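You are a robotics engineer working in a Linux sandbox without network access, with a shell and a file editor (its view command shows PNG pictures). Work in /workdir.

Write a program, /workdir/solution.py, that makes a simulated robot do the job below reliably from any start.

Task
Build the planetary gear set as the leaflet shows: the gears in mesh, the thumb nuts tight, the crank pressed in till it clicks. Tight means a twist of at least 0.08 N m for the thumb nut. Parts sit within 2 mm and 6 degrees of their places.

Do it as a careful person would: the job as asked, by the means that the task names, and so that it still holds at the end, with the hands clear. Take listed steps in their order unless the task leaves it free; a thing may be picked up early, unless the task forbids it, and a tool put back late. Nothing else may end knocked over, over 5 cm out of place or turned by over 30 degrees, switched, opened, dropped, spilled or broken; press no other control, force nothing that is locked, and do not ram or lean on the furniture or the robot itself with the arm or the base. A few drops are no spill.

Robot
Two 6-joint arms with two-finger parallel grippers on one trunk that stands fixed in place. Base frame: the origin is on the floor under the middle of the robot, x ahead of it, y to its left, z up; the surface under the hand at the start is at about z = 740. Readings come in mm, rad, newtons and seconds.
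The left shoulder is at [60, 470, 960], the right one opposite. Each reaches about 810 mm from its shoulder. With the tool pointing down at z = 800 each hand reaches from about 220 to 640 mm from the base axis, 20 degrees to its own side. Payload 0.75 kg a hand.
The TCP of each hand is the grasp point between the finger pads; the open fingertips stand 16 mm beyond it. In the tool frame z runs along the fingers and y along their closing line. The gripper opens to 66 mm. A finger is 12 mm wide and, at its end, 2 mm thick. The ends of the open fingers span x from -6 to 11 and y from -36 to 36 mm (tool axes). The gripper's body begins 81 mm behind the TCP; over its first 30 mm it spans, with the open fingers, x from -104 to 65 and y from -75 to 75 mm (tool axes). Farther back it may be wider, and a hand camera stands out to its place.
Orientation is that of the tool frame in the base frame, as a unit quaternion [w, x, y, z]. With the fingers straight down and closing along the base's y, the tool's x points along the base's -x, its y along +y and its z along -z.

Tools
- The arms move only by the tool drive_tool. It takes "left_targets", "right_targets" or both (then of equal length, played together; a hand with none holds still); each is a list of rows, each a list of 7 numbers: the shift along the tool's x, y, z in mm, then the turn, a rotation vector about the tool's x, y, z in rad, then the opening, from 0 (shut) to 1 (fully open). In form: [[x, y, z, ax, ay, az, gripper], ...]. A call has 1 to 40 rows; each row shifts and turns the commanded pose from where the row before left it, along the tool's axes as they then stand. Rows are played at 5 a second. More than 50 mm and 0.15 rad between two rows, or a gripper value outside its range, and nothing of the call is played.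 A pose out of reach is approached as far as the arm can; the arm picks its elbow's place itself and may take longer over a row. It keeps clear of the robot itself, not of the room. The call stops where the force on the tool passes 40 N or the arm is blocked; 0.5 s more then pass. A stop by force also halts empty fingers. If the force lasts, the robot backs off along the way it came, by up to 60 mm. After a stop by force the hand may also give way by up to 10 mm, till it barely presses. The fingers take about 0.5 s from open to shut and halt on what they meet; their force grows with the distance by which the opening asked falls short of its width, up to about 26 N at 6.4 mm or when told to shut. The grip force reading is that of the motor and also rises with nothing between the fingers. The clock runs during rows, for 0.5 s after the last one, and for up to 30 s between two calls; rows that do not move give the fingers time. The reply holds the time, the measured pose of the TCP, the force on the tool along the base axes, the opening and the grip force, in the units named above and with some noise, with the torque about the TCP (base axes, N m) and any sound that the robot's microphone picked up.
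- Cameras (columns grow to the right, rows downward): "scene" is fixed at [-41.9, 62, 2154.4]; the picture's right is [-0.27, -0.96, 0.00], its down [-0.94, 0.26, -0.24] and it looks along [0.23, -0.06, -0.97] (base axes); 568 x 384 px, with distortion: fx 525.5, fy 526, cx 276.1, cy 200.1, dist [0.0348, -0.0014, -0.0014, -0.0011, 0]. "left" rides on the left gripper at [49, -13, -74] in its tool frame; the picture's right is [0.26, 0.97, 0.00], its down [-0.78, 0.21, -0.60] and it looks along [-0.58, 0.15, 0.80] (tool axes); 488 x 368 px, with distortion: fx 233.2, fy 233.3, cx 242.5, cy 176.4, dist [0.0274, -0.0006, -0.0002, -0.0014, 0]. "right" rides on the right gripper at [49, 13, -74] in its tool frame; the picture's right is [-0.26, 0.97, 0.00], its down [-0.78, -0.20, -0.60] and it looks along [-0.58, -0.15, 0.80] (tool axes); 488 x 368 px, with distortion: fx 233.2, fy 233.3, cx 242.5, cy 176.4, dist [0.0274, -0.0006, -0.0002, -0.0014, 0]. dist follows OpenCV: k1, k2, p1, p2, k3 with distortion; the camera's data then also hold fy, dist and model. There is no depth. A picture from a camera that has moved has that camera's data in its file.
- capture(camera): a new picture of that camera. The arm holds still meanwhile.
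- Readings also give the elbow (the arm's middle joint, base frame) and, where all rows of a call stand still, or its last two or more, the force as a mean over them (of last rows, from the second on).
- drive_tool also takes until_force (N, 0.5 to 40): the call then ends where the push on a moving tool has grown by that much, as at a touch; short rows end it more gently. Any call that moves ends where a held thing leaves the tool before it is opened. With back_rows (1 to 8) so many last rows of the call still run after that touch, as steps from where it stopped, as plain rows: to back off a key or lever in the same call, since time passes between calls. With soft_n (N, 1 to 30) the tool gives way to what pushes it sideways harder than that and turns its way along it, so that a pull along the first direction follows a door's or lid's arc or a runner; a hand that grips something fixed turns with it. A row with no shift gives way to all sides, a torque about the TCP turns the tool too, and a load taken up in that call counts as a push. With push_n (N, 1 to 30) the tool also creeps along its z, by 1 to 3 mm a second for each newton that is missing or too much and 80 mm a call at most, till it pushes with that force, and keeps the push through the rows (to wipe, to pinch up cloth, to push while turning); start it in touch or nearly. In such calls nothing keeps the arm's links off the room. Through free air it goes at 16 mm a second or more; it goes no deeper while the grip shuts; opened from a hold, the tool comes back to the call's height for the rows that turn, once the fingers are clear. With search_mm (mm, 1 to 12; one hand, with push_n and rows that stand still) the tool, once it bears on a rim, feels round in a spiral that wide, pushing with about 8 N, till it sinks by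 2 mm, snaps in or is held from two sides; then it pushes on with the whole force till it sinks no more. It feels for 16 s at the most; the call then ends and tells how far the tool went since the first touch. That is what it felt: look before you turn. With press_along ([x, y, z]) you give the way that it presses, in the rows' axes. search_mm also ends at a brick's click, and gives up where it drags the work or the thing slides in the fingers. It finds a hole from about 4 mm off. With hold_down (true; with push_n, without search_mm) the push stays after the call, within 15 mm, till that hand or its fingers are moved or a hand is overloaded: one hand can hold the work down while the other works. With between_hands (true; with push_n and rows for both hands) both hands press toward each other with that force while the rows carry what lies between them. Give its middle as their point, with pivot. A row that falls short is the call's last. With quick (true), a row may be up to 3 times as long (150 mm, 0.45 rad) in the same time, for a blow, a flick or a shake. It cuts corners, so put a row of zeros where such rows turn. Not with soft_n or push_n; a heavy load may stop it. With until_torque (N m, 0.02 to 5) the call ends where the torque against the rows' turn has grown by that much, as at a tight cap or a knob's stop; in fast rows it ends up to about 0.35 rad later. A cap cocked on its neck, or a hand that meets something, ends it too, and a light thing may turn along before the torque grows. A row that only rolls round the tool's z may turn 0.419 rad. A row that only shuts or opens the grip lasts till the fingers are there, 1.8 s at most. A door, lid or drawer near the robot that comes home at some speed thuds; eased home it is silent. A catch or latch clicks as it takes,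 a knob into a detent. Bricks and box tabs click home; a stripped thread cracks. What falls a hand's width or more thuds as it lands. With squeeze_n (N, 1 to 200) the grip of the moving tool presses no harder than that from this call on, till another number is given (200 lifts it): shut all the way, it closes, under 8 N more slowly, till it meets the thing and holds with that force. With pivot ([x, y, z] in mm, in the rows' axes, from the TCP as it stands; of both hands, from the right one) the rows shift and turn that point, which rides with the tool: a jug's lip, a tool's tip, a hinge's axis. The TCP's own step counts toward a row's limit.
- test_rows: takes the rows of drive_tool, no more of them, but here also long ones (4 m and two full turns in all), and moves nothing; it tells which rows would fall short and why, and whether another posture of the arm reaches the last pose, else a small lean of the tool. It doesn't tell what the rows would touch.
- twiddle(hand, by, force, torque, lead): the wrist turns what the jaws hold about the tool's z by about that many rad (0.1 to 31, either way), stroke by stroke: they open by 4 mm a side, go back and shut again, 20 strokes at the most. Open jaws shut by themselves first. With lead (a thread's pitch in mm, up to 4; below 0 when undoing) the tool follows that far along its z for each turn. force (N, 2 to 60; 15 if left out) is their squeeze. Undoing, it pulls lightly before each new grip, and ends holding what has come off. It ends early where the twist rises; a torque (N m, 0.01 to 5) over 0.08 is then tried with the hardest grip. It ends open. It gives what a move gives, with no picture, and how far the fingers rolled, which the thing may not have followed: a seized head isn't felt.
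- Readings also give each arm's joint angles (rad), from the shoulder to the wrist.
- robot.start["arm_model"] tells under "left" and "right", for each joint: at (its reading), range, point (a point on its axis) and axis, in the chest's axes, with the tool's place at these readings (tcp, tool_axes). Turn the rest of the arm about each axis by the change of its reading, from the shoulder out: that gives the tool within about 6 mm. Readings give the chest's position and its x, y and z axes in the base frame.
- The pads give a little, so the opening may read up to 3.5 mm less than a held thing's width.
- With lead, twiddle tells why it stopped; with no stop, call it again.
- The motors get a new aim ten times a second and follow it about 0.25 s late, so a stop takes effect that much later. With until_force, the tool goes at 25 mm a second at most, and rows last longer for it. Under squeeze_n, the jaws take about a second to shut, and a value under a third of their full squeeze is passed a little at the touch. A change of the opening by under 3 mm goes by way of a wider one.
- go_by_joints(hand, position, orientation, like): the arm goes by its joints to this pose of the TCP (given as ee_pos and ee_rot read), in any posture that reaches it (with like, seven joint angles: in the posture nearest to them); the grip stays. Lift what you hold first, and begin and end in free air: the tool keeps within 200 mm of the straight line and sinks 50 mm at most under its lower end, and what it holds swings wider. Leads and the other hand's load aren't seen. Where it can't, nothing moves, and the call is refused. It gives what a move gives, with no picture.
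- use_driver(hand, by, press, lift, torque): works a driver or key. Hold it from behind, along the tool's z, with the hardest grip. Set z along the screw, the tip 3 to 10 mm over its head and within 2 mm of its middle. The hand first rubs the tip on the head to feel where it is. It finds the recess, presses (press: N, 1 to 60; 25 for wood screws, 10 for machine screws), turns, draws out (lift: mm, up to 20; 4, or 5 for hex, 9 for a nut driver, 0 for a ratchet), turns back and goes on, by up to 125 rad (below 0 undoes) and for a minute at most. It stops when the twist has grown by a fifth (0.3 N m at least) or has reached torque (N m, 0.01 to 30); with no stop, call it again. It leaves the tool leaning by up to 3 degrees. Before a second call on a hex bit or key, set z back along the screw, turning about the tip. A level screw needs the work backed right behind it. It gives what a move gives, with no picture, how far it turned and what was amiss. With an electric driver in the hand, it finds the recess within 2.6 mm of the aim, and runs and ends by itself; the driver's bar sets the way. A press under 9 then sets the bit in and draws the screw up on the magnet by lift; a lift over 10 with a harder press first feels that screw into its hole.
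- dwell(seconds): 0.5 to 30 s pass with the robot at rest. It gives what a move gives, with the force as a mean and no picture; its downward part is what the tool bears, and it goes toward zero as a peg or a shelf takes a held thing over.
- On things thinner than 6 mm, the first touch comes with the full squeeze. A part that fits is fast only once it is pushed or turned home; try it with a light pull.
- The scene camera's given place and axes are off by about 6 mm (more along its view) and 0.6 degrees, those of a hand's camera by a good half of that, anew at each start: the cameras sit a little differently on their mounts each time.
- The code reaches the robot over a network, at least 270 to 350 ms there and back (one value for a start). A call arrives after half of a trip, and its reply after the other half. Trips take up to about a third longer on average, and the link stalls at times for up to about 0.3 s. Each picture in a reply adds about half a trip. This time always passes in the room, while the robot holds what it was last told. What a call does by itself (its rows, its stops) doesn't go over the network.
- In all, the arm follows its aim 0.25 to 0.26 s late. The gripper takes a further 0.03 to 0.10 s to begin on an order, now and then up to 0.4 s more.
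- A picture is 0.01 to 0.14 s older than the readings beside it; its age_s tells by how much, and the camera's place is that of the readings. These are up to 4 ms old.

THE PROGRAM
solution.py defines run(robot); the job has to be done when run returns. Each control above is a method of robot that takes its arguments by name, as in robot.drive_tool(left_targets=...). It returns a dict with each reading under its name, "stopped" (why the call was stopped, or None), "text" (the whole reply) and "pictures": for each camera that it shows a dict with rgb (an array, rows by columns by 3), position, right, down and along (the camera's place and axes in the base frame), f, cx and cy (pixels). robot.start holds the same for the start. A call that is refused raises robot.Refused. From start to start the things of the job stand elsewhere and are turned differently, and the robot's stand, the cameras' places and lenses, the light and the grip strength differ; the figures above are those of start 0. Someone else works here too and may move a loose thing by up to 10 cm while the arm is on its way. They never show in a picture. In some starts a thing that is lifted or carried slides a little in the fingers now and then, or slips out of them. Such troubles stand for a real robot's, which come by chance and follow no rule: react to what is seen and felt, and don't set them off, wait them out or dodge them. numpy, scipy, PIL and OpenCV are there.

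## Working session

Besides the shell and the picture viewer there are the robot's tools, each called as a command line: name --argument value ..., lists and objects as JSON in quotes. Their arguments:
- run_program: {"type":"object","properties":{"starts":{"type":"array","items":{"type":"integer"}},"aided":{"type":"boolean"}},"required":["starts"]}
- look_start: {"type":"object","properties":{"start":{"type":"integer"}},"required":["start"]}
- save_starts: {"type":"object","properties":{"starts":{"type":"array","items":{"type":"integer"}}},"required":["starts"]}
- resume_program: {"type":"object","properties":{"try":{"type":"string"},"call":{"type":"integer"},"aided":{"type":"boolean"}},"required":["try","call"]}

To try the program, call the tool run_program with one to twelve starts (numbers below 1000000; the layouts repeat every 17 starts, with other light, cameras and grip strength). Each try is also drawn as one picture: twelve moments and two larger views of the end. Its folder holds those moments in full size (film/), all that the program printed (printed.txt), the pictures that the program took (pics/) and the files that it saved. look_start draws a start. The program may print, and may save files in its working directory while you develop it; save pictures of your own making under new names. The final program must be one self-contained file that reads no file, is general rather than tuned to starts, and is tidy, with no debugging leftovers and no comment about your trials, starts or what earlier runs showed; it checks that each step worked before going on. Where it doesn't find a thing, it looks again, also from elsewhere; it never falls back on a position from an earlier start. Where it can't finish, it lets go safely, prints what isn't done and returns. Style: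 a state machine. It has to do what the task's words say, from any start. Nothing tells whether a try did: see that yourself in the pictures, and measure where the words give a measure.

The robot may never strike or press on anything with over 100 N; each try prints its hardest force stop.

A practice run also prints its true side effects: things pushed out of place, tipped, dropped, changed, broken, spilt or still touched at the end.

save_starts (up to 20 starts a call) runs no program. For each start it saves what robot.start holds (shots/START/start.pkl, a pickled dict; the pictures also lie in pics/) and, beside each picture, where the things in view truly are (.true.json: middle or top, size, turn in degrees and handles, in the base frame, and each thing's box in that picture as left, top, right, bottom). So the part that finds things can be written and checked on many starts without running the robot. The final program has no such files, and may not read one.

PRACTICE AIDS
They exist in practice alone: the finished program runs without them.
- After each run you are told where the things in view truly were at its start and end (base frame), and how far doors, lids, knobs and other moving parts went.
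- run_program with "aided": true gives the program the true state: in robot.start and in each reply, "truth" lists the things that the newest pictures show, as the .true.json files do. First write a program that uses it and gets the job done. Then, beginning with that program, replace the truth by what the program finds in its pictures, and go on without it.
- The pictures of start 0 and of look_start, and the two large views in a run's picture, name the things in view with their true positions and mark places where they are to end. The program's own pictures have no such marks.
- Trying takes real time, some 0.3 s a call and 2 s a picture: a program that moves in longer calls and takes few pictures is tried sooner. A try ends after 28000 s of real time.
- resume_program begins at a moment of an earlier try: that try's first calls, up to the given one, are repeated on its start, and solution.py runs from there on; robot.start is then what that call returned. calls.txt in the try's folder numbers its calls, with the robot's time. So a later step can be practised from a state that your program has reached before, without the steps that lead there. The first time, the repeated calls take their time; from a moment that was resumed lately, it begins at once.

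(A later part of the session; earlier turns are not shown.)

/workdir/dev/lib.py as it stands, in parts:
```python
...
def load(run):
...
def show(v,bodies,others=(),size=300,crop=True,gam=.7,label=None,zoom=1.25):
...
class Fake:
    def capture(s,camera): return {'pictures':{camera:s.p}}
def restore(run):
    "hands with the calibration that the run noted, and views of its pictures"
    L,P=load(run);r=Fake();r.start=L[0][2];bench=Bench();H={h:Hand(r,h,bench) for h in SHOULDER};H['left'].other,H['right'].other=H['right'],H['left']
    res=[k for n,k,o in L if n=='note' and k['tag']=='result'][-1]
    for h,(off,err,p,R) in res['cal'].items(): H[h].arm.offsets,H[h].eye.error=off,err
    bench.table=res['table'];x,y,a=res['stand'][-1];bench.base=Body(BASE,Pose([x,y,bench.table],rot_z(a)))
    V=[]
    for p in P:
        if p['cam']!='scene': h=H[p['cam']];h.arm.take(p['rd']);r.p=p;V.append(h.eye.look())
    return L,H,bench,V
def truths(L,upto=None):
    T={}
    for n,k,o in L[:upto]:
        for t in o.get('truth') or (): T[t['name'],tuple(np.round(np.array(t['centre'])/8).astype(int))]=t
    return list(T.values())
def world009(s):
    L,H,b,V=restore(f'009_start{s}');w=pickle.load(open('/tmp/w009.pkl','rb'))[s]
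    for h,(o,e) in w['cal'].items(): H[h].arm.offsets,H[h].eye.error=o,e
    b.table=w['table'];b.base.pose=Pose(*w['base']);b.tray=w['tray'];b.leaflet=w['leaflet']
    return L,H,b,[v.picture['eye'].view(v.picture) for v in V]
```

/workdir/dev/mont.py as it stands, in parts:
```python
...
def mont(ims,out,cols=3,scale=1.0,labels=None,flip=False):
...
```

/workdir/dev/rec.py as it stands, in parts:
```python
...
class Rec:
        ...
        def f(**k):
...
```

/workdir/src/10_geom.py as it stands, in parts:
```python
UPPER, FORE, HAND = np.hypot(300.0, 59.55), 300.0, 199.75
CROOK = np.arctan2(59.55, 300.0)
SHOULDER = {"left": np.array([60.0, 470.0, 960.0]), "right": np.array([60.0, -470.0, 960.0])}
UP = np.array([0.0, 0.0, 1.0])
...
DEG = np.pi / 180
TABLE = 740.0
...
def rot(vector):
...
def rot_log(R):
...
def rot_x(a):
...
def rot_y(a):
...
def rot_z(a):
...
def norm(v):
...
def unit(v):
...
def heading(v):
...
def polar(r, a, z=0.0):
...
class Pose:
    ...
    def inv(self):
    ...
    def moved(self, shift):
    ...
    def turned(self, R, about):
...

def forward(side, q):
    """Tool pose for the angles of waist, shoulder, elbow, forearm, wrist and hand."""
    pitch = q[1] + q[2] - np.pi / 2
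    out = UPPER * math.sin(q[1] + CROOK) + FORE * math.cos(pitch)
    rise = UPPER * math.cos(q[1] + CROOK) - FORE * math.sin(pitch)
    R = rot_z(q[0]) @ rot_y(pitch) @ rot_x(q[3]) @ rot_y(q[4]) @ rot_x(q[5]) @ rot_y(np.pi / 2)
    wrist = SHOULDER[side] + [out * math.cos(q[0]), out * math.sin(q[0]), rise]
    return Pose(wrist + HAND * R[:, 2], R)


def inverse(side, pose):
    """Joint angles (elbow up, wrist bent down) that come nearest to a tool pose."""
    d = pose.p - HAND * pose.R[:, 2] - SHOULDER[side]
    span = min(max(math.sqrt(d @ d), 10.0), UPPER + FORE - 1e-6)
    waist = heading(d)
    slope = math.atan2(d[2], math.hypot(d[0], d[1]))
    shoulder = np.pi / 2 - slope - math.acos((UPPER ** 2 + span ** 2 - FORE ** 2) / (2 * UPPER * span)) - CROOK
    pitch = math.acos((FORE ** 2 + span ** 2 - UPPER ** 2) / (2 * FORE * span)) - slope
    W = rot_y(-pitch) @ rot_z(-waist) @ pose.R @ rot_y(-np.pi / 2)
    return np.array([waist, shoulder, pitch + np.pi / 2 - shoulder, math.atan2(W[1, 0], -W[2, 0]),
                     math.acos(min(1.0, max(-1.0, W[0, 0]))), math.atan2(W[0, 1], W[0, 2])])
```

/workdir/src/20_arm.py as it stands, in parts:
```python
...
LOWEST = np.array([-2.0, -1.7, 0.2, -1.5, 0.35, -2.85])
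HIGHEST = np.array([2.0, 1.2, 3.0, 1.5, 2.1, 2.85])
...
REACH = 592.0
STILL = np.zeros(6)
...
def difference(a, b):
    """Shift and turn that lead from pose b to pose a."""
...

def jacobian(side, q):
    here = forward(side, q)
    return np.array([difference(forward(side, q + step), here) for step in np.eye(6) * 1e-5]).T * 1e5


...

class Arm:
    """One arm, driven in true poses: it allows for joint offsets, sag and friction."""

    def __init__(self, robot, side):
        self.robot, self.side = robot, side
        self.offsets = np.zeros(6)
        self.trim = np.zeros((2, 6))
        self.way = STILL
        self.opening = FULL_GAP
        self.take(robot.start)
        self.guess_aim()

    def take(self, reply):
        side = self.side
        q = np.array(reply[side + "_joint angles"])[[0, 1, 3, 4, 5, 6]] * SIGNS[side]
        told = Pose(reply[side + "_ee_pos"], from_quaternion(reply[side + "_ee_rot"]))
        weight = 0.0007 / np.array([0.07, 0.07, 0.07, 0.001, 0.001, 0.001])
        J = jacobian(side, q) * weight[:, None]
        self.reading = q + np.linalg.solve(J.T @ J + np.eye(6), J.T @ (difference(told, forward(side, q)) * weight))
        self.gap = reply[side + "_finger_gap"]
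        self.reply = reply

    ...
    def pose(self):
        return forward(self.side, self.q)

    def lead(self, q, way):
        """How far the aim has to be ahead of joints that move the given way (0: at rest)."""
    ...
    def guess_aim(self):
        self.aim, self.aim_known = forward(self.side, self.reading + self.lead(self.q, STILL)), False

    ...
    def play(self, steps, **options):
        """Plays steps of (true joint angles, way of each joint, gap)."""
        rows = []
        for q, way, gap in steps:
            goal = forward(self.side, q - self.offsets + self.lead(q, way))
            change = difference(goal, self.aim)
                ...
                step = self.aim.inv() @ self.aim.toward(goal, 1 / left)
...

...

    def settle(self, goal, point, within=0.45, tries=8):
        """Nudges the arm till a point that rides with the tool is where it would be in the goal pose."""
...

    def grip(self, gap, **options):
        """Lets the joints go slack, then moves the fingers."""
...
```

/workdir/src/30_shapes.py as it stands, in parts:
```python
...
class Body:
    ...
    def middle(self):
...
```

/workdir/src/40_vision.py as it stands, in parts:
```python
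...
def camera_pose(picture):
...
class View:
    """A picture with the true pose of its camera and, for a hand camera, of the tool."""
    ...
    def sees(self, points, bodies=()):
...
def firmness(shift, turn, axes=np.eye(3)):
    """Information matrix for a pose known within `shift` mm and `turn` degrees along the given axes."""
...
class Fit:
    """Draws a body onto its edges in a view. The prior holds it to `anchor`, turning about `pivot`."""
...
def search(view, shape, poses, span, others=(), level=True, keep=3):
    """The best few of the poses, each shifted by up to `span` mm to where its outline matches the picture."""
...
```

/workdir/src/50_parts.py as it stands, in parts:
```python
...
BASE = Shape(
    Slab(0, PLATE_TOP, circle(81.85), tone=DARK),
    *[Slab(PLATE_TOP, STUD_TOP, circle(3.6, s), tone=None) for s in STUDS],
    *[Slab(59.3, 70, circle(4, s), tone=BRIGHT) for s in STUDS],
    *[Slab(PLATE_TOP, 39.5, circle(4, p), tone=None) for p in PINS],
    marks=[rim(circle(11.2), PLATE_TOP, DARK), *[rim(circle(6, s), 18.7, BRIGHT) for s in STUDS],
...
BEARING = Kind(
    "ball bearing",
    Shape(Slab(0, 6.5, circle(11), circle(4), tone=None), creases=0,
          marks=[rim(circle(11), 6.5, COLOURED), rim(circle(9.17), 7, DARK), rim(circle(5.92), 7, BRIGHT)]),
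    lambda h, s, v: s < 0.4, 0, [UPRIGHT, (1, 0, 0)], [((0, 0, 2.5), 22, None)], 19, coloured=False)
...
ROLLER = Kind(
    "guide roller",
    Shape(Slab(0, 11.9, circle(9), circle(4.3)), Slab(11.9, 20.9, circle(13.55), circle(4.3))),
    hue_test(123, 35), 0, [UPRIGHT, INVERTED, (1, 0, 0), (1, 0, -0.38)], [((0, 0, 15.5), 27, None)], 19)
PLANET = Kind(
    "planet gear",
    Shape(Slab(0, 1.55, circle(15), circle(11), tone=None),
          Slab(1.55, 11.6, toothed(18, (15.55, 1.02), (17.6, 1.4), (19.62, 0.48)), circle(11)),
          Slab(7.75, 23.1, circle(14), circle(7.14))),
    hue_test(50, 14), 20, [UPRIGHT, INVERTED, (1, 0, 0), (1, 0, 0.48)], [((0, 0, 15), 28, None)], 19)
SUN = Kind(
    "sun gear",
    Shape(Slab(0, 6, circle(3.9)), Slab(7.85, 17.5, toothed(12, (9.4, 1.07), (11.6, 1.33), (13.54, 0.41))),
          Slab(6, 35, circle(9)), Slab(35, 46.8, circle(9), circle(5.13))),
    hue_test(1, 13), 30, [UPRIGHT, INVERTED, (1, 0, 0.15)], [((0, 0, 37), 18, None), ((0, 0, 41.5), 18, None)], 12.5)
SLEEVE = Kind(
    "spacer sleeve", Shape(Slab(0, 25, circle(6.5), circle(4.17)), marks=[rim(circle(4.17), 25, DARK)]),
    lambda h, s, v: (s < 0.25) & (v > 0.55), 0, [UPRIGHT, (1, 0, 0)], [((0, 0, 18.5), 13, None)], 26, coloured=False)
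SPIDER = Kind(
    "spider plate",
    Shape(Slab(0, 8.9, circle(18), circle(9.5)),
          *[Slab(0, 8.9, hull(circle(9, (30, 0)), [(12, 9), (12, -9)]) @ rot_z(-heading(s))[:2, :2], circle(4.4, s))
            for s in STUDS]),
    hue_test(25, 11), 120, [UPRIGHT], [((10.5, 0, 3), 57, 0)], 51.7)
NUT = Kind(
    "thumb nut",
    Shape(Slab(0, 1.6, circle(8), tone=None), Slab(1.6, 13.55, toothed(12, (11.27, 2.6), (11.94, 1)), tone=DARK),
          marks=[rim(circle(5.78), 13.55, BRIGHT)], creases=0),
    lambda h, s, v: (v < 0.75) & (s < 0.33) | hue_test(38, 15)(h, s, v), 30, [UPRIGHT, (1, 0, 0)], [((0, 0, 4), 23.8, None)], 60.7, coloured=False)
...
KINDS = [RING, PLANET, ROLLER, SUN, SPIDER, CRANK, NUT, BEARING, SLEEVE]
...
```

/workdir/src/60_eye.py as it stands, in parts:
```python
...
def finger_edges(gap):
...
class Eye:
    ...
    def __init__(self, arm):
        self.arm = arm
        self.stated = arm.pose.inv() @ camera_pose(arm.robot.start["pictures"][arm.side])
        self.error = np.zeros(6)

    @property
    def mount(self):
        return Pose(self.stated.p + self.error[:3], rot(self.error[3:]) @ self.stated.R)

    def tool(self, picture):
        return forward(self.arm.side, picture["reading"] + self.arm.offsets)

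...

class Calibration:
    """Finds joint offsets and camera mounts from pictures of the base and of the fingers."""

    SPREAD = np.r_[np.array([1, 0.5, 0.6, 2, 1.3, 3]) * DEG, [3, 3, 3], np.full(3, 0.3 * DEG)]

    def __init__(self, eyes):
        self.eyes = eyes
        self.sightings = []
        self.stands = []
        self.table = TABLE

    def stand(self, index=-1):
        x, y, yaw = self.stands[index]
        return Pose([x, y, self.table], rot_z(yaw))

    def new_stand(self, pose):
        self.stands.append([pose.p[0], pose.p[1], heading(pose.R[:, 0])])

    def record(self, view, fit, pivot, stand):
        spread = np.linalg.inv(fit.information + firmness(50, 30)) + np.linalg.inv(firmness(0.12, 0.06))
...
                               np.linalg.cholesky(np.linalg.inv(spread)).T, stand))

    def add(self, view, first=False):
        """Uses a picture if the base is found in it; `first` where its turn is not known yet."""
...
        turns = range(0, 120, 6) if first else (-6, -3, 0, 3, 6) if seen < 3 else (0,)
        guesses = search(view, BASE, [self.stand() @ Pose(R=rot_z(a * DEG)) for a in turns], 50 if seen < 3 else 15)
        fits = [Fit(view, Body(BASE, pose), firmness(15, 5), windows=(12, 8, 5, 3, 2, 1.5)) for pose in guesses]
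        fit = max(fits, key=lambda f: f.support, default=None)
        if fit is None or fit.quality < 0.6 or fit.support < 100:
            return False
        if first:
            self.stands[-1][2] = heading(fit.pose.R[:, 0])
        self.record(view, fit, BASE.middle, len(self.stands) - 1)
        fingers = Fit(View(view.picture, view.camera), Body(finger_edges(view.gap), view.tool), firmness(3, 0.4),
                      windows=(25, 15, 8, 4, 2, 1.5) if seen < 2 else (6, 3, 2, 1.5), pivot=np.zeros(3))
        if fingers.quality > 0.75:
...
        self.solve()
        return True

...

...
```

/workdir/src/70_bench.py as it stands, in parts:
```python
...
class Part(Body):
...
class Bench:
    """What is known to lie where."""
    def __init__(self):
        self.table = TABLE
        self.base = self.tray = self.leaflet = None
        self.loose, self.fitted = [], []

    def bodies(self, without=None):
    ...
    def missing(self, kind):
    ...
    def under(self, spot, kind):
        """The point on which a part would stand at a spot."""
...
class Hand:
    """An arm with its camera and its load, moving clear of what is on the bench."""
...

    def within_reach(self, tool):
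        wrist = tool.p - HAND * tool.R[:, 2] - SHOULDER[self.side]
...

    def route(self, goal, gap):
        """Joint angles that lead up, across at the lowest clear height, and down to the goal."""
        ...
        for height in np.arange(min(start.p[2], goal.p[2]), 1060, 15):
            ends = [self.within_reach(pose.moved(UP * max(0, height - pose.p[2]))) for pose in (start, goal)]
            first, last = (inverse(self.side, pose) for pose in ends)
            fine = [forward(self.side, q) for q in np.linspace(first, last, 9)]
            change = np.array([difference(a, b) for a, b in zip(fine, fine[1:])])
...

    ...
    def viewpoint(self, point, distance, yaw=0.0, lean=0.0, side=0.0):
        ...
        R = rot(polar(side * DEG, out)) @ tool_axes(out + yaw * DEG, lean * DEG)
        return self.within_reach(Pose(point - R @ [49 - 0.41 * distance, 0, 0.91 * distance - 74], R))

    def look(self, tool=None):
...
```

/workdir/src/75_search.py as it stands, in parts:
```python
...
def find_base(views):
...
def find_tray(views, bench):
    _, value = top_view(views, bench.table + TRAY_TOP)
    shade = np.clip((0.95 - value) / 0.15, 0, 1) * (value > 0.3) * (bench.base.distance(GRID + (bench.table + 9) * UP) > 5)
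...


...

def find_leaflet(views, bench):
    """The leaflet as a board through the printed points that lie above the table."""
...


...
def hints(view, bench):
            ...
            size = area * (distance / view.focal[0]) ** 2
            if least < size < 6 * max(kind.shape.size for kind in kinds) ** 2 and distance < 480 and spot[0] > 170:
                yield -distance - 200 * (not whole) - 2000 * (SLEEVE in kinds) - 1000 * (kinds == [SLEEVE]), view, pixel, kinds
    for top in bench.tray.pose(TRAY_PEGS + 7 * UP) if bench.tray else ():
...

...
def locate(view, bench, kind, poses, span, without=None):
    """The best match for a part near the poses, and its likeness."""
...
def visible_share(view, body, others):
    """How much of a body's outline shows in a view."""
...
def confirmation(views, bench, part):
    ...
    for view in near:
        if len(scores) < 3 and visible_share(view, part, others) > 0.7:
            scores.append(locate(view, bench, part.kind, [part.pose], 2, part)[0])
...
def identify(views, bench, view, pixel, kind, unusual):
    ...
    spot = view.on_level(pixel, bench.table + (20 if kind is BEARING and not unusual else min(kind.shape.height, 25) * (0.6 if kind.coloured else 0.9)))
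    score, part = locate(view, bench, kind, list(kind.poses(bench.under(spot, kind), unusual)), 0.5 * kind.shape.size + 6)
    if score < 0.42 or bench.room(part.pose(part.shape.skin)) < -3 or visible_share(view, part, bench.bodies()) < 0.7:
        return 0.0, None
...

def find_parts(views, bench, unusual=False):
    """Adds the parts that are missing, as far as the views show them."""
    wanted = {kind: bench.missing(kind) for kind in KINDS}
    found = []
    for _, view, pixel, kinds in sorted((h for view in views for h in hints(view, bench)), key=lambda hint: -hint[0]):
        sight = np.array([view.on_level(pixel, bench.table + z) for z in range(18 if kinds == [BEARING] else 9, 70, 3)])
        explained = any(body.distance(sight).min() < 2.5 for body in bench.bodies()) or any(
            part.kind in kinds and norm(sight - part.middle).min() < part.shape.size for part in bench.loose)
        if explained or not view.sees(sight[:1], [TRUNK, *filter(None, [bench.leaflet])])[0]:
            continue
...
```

```bash
cd /workdir && python - <<'E'
p='src/10_geom.py';s=open(p).read()
a=s.index("def forward");
s=s[:a]+'''def forward(q):
    """Tool pose, from the shoulder, for the angles of waist, shoulder, elbow, forearm, wrist and hand."""
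    pitch = q[1] + q[2] - np.pi / 2
    out = UPPER * math.sin(q[1] + CROOK) + FORE * math.cos(pitch)
    rise = UPPER * math.cos(q[1] + CROOK) - FORE * math.sin(pitch)
    R = rot_z(q[0]) @ rot_y(pitch) @ rot_x(q[3]) @ rot_y(q[4]) @ rot_x(q[5]) @ rot_y(np.pi / 2)
    return Pose(HAND * R[:, 2] + [out * math.cos(q[0]), out * math.sin(q[0]), rise], R)


def inverse(pose):
    """Joint angles (elbow up, wrist bent down) that come nearest to a tool pose from the shoulder."""
    d = pose.p - HAND * pose.R[:, 2]
'''+s[s.index("    span = min(max"):]
open(p,'w').write(s)

p='src/20_arm.py';s=open(p).read()
a=s.index("def jacobian");b=s.index("class Arm")
s=s[:a]+'''def jacobian(q):
    here = forward(q)
    return np.array([difference(forward(q + step), here) for step in np.eye(6) * 1e-5]).T * 1e5


'''+s[b:]
s=s.replace("        self.offsets = np.zeros(6)\n","        self.nominal = self.shoulder = Pose(SHOULDER[side])\n        self.offsets = np.zeros(6)\n")
s=s.replace('told = Pose(reply[side + "_ee_pos"],','told = Pose(reply[side + "_ee_pos"] - SHOULDER[side],').replace("jacobian(side, q)","jacobian(q)").replace("forward(side, q)","forward(q)")
s=s.replace('''        return forward(self.side, self.q)
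''','''        return self.forward(self.q)

    def forward(self, q):
        return self.shoulder @ forward(q)

    def inverse(self, pose):
        return inverse(self.shoulder.inv() @ pose)

    def wrist(self, pose):
        return pose.p - HAND * pose.R[:, 2] - self.shoulder.p

    def strain(self, pose):
        """How awkward a tool pose is; infinite where it cannot be taken."""
        span = norm(self.wrist(pose))
        if span > REACH:
            return np.inf
        q = self.inverse(pose)
        if (q < LOWEST).any() or (q > HIGHEST).any():
            return np.inf
        return max(0, span - 570) / 20 + 0.15 * q[5] ** 2 + 0.5 * q[3] ** 2 + 2 * max(0, 0.7 - q[4])

    def within_reach(self, pose):
        wrist = self.wrist(pose)
        spare = math.sqrt(REACH ** 2 - wrist[2] ** 2) - norm(wrist[:2])
        return pose.moved(polar(min(spare, 0), heading(wrist)))
''')
s=s.replace("forward(self.side, self.reading + self.lead(self.q, STILL))","self.nominal @ forward(self.reading + self.lead(self.q, STILL))")
s=s.replace("goal = forward(self.side, q - self.offsets","goal = self.nominal @ forward(q - self.offsets")
s=s.replace("inverse(self.side, ","self.inverse(")
a=s.index("    def settle");b=s.index("    def grip")
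s=s[:a]+'''    def settle(self, goal, point, within=0.4, tries=8):
        """Nudges the arm till a point that rides with the tool is where it would be in the goal pose."""
        wanted = self.inverse(goal)
        for attempt in range(tries):
            miss, off = goal(point) - self.pose(point), wanted - self.q
            if norm(miss[:2]) < within * (1 + attempt / 10) and abs(miss[2]) < 1.0 and np.abs(off).max() < 0.012:
                return
            way = np.sign(off) * (np.abs(off) > 0.008) * [0, 0, 0, 1, 1, 1]
            q = np.where(way, wanted, np.r_[self.q[:3], wanted[3:] - np.clip(off[3:], -0.004, 0.004)])
            miss, outward = goal(point) - self.forward(q)(point), polar(1, q[0])
            change = np.linalg.solve(jacobian(q)[:3, :3], miss)
            change[0] *= abs(miss @ np.cross(UP, outward)) > 0.6 * within
            change[1:] *= abs(miss @ outward) > 0.6 * within or abs(miss[2]) > 0.8
            self.play([(q + np.r_[change, 0, 0, 0], way + np.r_[np.sign(change), 0, 0, 0], self.opening)])

'''+s[b:]
open(p,'w').write(s)

p='src/70_bench.py';s=open(p).read()
a=s.index("    def within_reach");b=s.index("    def route")
s=s[:a]+s[b:]
s=s.replace("self.within_reach(pose","arm.within_reach(pose").replace("self.within_reach(Pose","self.arm.within_reach(Pose").replace("inverse(self.side, ","arm.inverse(").replace("forward(self.side, ","arm.forward(")
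open(p,'w').write(s)

p='src/60_eye.py';s=open(p).read()
s=s.replace('forward(self.arm.side, picture["reading"]','self.arm.forward(picture["reading"]')
s=s[:s.index("class Calibration")]+'''class Calibration:
    """Finds joint offsets and the mounts of arms and cameras from things on the table and from the fingers."""

    SPREAD = np.r_[np.array([0.8, 0.5, 0.6, 2, 1.8, 2.5]) * DEG, 3, 3, 3, np.full(3, 0.3 * DEG), 5, 2, 2, np.full(2, 0.25 * DEG)]

    def __init__(self, eyes):
        self.eyes = eyes
        self.errors = np.zeros(2 * len(self.SPREAD))
        self.stands = np.zeros((0, 3))
        self.sightings = []

    def stand(self, index):
        x, y, yaw = self.stands[index]
        return Pose([x, y, TABLE], rot_z(yaw))

    def new_stand(self, pose):
        """Registers a thing that stands still on the table."""
        self.stands = np.vstack([self.stands, [pose.p[0], pose.p[1], heading(pose.R[:, 0])]])
        return len(self.stands) - 1

    def record(self, view, fit, pivot, stand, doubt=0):
        spread = np.linalg.inv(fit.information + firmness(50, 30)) + np.linalg.inv(firmness(0.15, 0.08)) + doubt
        self.sightings.append((view.picture, view.camera.inv() @ fit.pose @ Pose(pivot), Pose(pivot),
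                               np.linalg.cholesky(np.linalg.inv(spread)).T, stand))

    def add_base(self, view, stand):
        """Uses a picture if the base is found in it."""
        first = all(sighting[-1] != stand for sighting in self.sightings)
        seen = sum(s[0]["eye"] is view.picture["eye"] and s[-1] is not None for s in self.sightings)
        turns = range(0, 120, 6) if first else (-6, -3, 0, 3, 6) if seen < 3 else (0,)
        guesses = search(view, BASE, [self.stand(stand) @ Pose(R=rot_z(a * DEG)) for a in turns], 50 if seen < 3 else 20)
        fits = [Fit(view, Body(BASE, pose), firmness(15, 5), windows=(12, 8, 5, 3, 2, 1.5)) for pose in guesses]
        fit = max(fits, key=lambda f: f.support, default=None)
        if fit is None or fit.quality < 0.6 or fit.support < 100:
            return False
        if first:
            self.stands[stand, 2] = heading(fit.pose.R[:, 0])
        self.record(view, fit, BASE.middle, stand)
        fingers = Fit(View(view.picture, view.camera), Body(finger_edges(view.gap), view.tool), firmness(3, 0.4),
                      windows=(25, 15, 8, 4, 2, 1.5) if seen < 2 else (6, 3, 2, 1.5), pivot=np.zeros(3))
        if fingers.quality > 0.75:
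            self.record(view, fingers, np.zeros(3), None)
        self.solve()
        return True

    def add_landmark(self, body, views):
        """Uses the direction, and nothing else, in which a small upright thing shows in the views."""
        prior = firmness(3, (0.1, 0.1, 3))
        fits = [(view, Fit(view, body, prior, windows=(4, 2, 1.5))) for view in views]
        fits = [(view, fit) for view, fit in fits if fit.quality > 0.55]
        if len(fits) > 1:
            stand = self.new_stand(body.pose)
            for view, fit in fits:
                ray = np.r_[unit(body.middle - view.camera.p), 0, 0, 0]
                fit.information += firmness(50, 0.1)
                self.record(view, fit, body.shape.middle, stand, 100 * np.outer(ray, ray) + np.diag([0, 0, 0, 1, 1, 1]))

    def misfit(self, values):
        self.errors, self.stands = values[:len(self.errors)].copy(), values[len(self.errors):].reshape(-1, 3).copy()
        for eye, own in zip(self.eyes, self.errors.reshape(2, -1) * self.SPREAD):
            eye.arm.offsets, eye.mount = own[:6], eye.stated.turned(rot(own[9:12]), eye.stated.p).moved(own[6:9])
            eye.arm.shoulder = eye.arm.nominal @ Pose(own[12:15], rot([*own[15:], 0]))
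        seen, expected = [], []
        tools = {id(picture): picture for picture, *_ in self.sightings}
        tools = {key: picture["eye"].tool(picture) for key, picture in tools.items()}
        for picture, in_camera, pivot, _, stand in self.sightings:
            seen.append(tools[id(picture)] @ picture["eye"].mount @ in_camera)
            expected.append((tools[id(picture)] if stand is None else self.stand(stand)) @ pivot)
        misses = np.c_[[a.p - b.p for a, b in zip(seen, expected)], rot_log([a.R @ b.R.T for a, b in zip(seen, expected)])]
        misses = np.einsum("nij,nj->ni", [sighting[3] for sighting in self.sightings], misses)
        return np.r_[self.errors, (misses / (1 + norm(misses)[:, None] ** 2 / 25) ** 0.25).ravel(), self.stands.ravel() * 1e-6]

    def solve(self):
        start = np.r_[self.errors, self.stands.ravel()]
        self.misfit(least_squares(self.misfit, start, method="lm", ftol=1e-3, x_scale="jac").x)
'''
s=s.replace('''        self.stated = arm.pose.inv() @ camera_pose(arm.robot.start["pictures"][arm.side])
        self.error = np.zeros(6)

    @property
    def mount(self):
        return Pose(self.stated.p + self.error[:3], rot(self.error[3:]) @ self.stated.R)
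''','''        self.stated = self.mount = arm.pose.inv() @ camera_pose(arm.robot.start["pictures"][arm.side])
''')
s=s.replace('''class Calibration''','''def renewed(views):
    """The same pictures under the latest calibration."""
    return [view.picture["eye"].view(view.picture) for view in views]


class Calibration''')
open(p,'w').write(s)
import re
for p in ('src/70_bench.py','src/75_search.py'):
    s=open(p).read().replace("        self.table = TABLE\n","").replace("bench.table","TABLE").replace("self.table","TABLE");open(p,'w').write(s)
p='src/75_search.py';s=open(p).read()
s=s.replace("def find_leaflet(views, bench)","def find_leaflet(views)")
s=s.replace("visible_share(view, part, others) > 0.7","visible_share(view, part, others) > (0.5 if part.kind.coloured else 0.7)").replace("visible_share(view, part, bench.bodies()) < 0.7","visible_share(view, part, bench.bodies()) < 0.5").replace("0.5 * kind.shape.size + 6","0.7 * kind.shape.size + 3")
open(p,'w').write(s)
p='dev/lib.py';s=open(p).read()
s=s[:s.index("def restore")]+'''def restore(run):
    "uncalibrated hands, and views of the run's pictures"
    L,P=load(run);r=Fake();r.start=L[0][2];bench=Bench();H={h:Hand(r,h,bench) for h in SHOULDER};H['left'].other,H['right'].other=H['right'],H['left']
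    V=[]
    for p in P:
        if p['cam']!='scene': h=H[p['cam']];h.arm.take(p['rd']);r.p=p;V.append(h.eye.look())
    return L,H,bench,V
'''+s[s.index("def truths"):s.index("def world009")]
open(p,'w').write(s)
E
cat > dev/t_survey.py <<'E'
import sys; sys.path.insert(0,'dev')
from lib import *
from collections import Counter
ims=[]
for s in map(int,sys.argv[2:]):
    L,H,b,V=restore(f'009_start{s}');T=truths(L);t=[time.time()]
    C=Calibration([h.eye for h in H.values()]);k=C.new_stand(find_base(V[:12]));ok=[int(C.add_base(renewed([v])[0],k)) for v in V[12:]];t+=[time.time()]
    b.base=Body(BASE,C.stand(k));V=renewed(V);b.leaflet=find_leaflet(V)
    find_parts(V,b,[ROLLER,PLANET,SPIDER,SUN]);t+=[time.time()]
    for p in b.loose: C.add_landmark(p,[v for v in V if norm(v.camera.p-p.middle)<400 and visible_share(v,p,b.bodies(p))>.85])
    C.solve();V=renewed(V);b.base.pose=C.stand(k);t+=[time.time()];b.loose=[]
    b.tray=find_tray(V,b);find_parts(V,b);t+=[time.time()]
    print(s,sum(ok),np.diff(t).round(),{k.name:b.missing(k) for k in KINDS if b.missing(k)},round(min(p.score for p in b.loose),2),end=' ')
    for tr in T:
        if 'sleeve' in tr['name'] and min(norm(p.middle-tr['centre']) for p in b.loose)>14:
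            p=Part(SLEEVE,Pose(np.array(tr['centre'])-[0,0,13]+b.base.pose.p-T[0]['centre']+[0,0,35]))
            for v in sorted([v for v in V if v.sees(p.middle[None])[0]],key=lambda v:norm(v.camera.p-p.middle))[:4]:
                sc,q=locate(v,b,SLEEVE,[p.pose],6);ims.append(show(v,[q or p],size=160,zoom=2,label=f'{s} {sc:.2f} {norm(v.camera.p-p.middle):.0f}'))
    for h in H:
      out=[]
      for p in b.loose:
        if p.kind not in (BEARING,NUT): continue
        A=np.zeros((3,3));y=np.zeros(3);rays=[]
        for v in V:
            if v.picture['cam']==h and norm(v.camera.p-p.middle)<380 and visible_share(v,p,b.bodies(p))>.9:
                sc,q=locate(v,b,p.kind,[p.pose],3,p)
                if sc>.6: u=unit(q.middle-v.camera.p);M=np.eye(3)-np.outer(u,u);A+=M;y+=M@q.middle;rays.append((M,q.middle))
        if len(rays)>=2 and np.linalg.eigvalsh(A)[0]>.15:
            x=np.linalg.solve(A,y);out.append('%s%.1f'%(p.kind.name[0],x[2]-b.under(x,p.kind)[2]-p.shape.middle[2]))
      print(h[0],' '.join(out),end='  ')
    print(flush=True)
mont(ims or [np.zeros((9,9,3),'u1')],sys.argv[1],8)
E
sed -i 's/def find_parts(views, bench, unusual=False):/def find_parts(views, bench, sought=KINDS, unusual=False):/; s/wanted = {kind: bench.missing(kind) for kind in KINDS}/wanted = {kind: bench.missing(kind) * (kind in sought) for kind in KINDS}/' src/75_search.py
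python - <<'E'
p='/workdir/src/75_search.py';s=open(p).read()
s=s.replace('''key=lambda hint: -hint[0]):
        sight =''','''key=lambda hint: -hint[0]):
        open_kinds = [kind for kind in kinds if sum(score > 0.6 and part.kind is kind for score, part in found) < wanted[kind]]
        if not open_kinds:
            continue
        sight =''')
s=s.replace('''for kind in kinds
                   if sum(score > 0.7 and part.kind is kind for score, part in found) < wanted[kind]]''','for kind in open_kinds]')
open(p,'w').write(s)
E
export OMP_NUM_THREADS=1;  python dev/t_survey.py v/a.png 0 1 2 4 5 7 >/tmp/o1 & python dev/t_survey.py v/b.png 8 9 10 12 13 16 >/tmp/o2; wait; cat /tmp/o1 /tmp/o2; python dev/mont.py v/a.png 1 1 0 v/a.png v/b.png
```

```text
0 12 [ 3.  3.  1. 11.] {} 0.58 l b0.1 b0.1 t1.2 t1.1  r   
1 12 [ 2.  3.  1. 18.] {} 0.58 l b0.5 b0.1 b0.2 b0.5 t1.1 t0.8  r t1.0  
   dropped spacer sleeve 0.46
2 12 [ 2.  3.  1. 20.] {} 0.65 l b0.5 b-0.0 b0.5 b0.6 t1.0 t0.1  r   
4 12 [2. 3. 1. 9.] {} 0.64 l b0.3 b0.2 b0.8 b0.3  r t0.2  
5 12 [ 3.  3.  1. 17.] {} 0.54 l b-0.5 b-0.0 b-0.1 t1.1  r   
7 11 [2. 3. 0. 6.] {} 0.59 l   r t1.2 t1.0  
8 12 [3. 3. 1. 8.] {} 0.63 l b0.1 b0.5 t1.6  r   
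9 12 [2. 3. 1. 8.] {} 0.69 l b0.0 b-0.0 b-0.7 b-0.6 t0.1 t-0.4  r t0.6  
10 12 [2. 3. 1. 7.] {} 0.72 l   r t0.5 t1.0  
12 12 [2. 3. 1. 7.] {} 0.66 l b-0.1 b0.9  r t0.7 t0.9  
13 12 [ 2.  3.  1. 17.] {'spacer sleeve': 1} 0.55 l b-0.2 b-0.3 b-0.7 b-0.3 t1.4 t0.6 t1.0  r   
   dropped spacer sleeve 0.46
16 11 [ 2.  3.  1. 11.] {} 0.67 l b0.1 b0.0 b0.1 b-0.1 t0.8  r t1.1  
```

View /workdir/v/a.png

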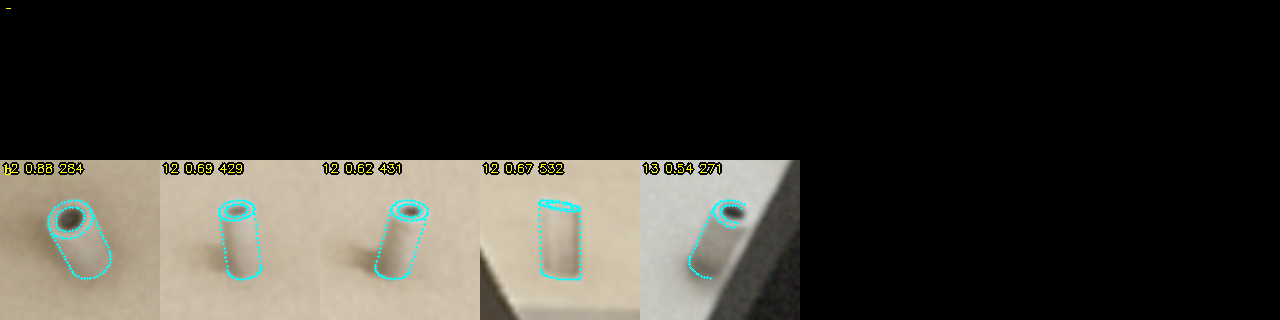

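```bash
cd /workdir && cat > /tmp/a.py <<'E'
import sys; sys.argv=['','v/b.png','12']
exec(open('dev/t_survey.py').read())
print([(p.pose.p.round(),round(p.score,2)) for p in b.loose if p.kind is SLEEVE],[t['centre'] for t in T if 'sleeve' in t['name']])
print({t['name']:(t['size'],t['foot_top_z']) for t in T})
E
python /tmp/a.py
```

```text
12 12 [3. 3. 1. 8.] {} 0.66 l b-0.1 b0.9  r t0.7 t0.9  
[(array([249., -51., 740.]), np.float64(0.85)), (array([471., 196., 746.]), np.float64(0.86)), (array([535., 351., 740.]), np.float64(0.66))] [[547.0, 342.0, 753.0], [480.0, 188.0, 759.0], [255.0, -56.0, 753.0]]
{'gear set base': ([164.0, 164.0, 71.0], [740.0, 811.0]), 'ball bearing': ([22.0, 22.0, 7.0], [753.0, 760.0]), 'ring gear': ([112.0, 112.0, 14.0], [740.0, 754.0]), 'planet gear': ([39.0, 39.0, 23.0], [740.0, 763.0]), 'spacer sleeve': ([13.0, 13.0, 26.0], [740.0, 766.0]), 'guide roller': ([27.0, 27.0, 21.0], [740.0, 761.0]), 'sun gear': ([27.0, 27.0, 47.0], [740.0, 787.0]), 'spider plate': ([70.0, 63.0, 9.0], [740.0, 749.0]), 'thumb nut': ([24.0, 24.0, 14.0], [740.0, 754.0])}
```

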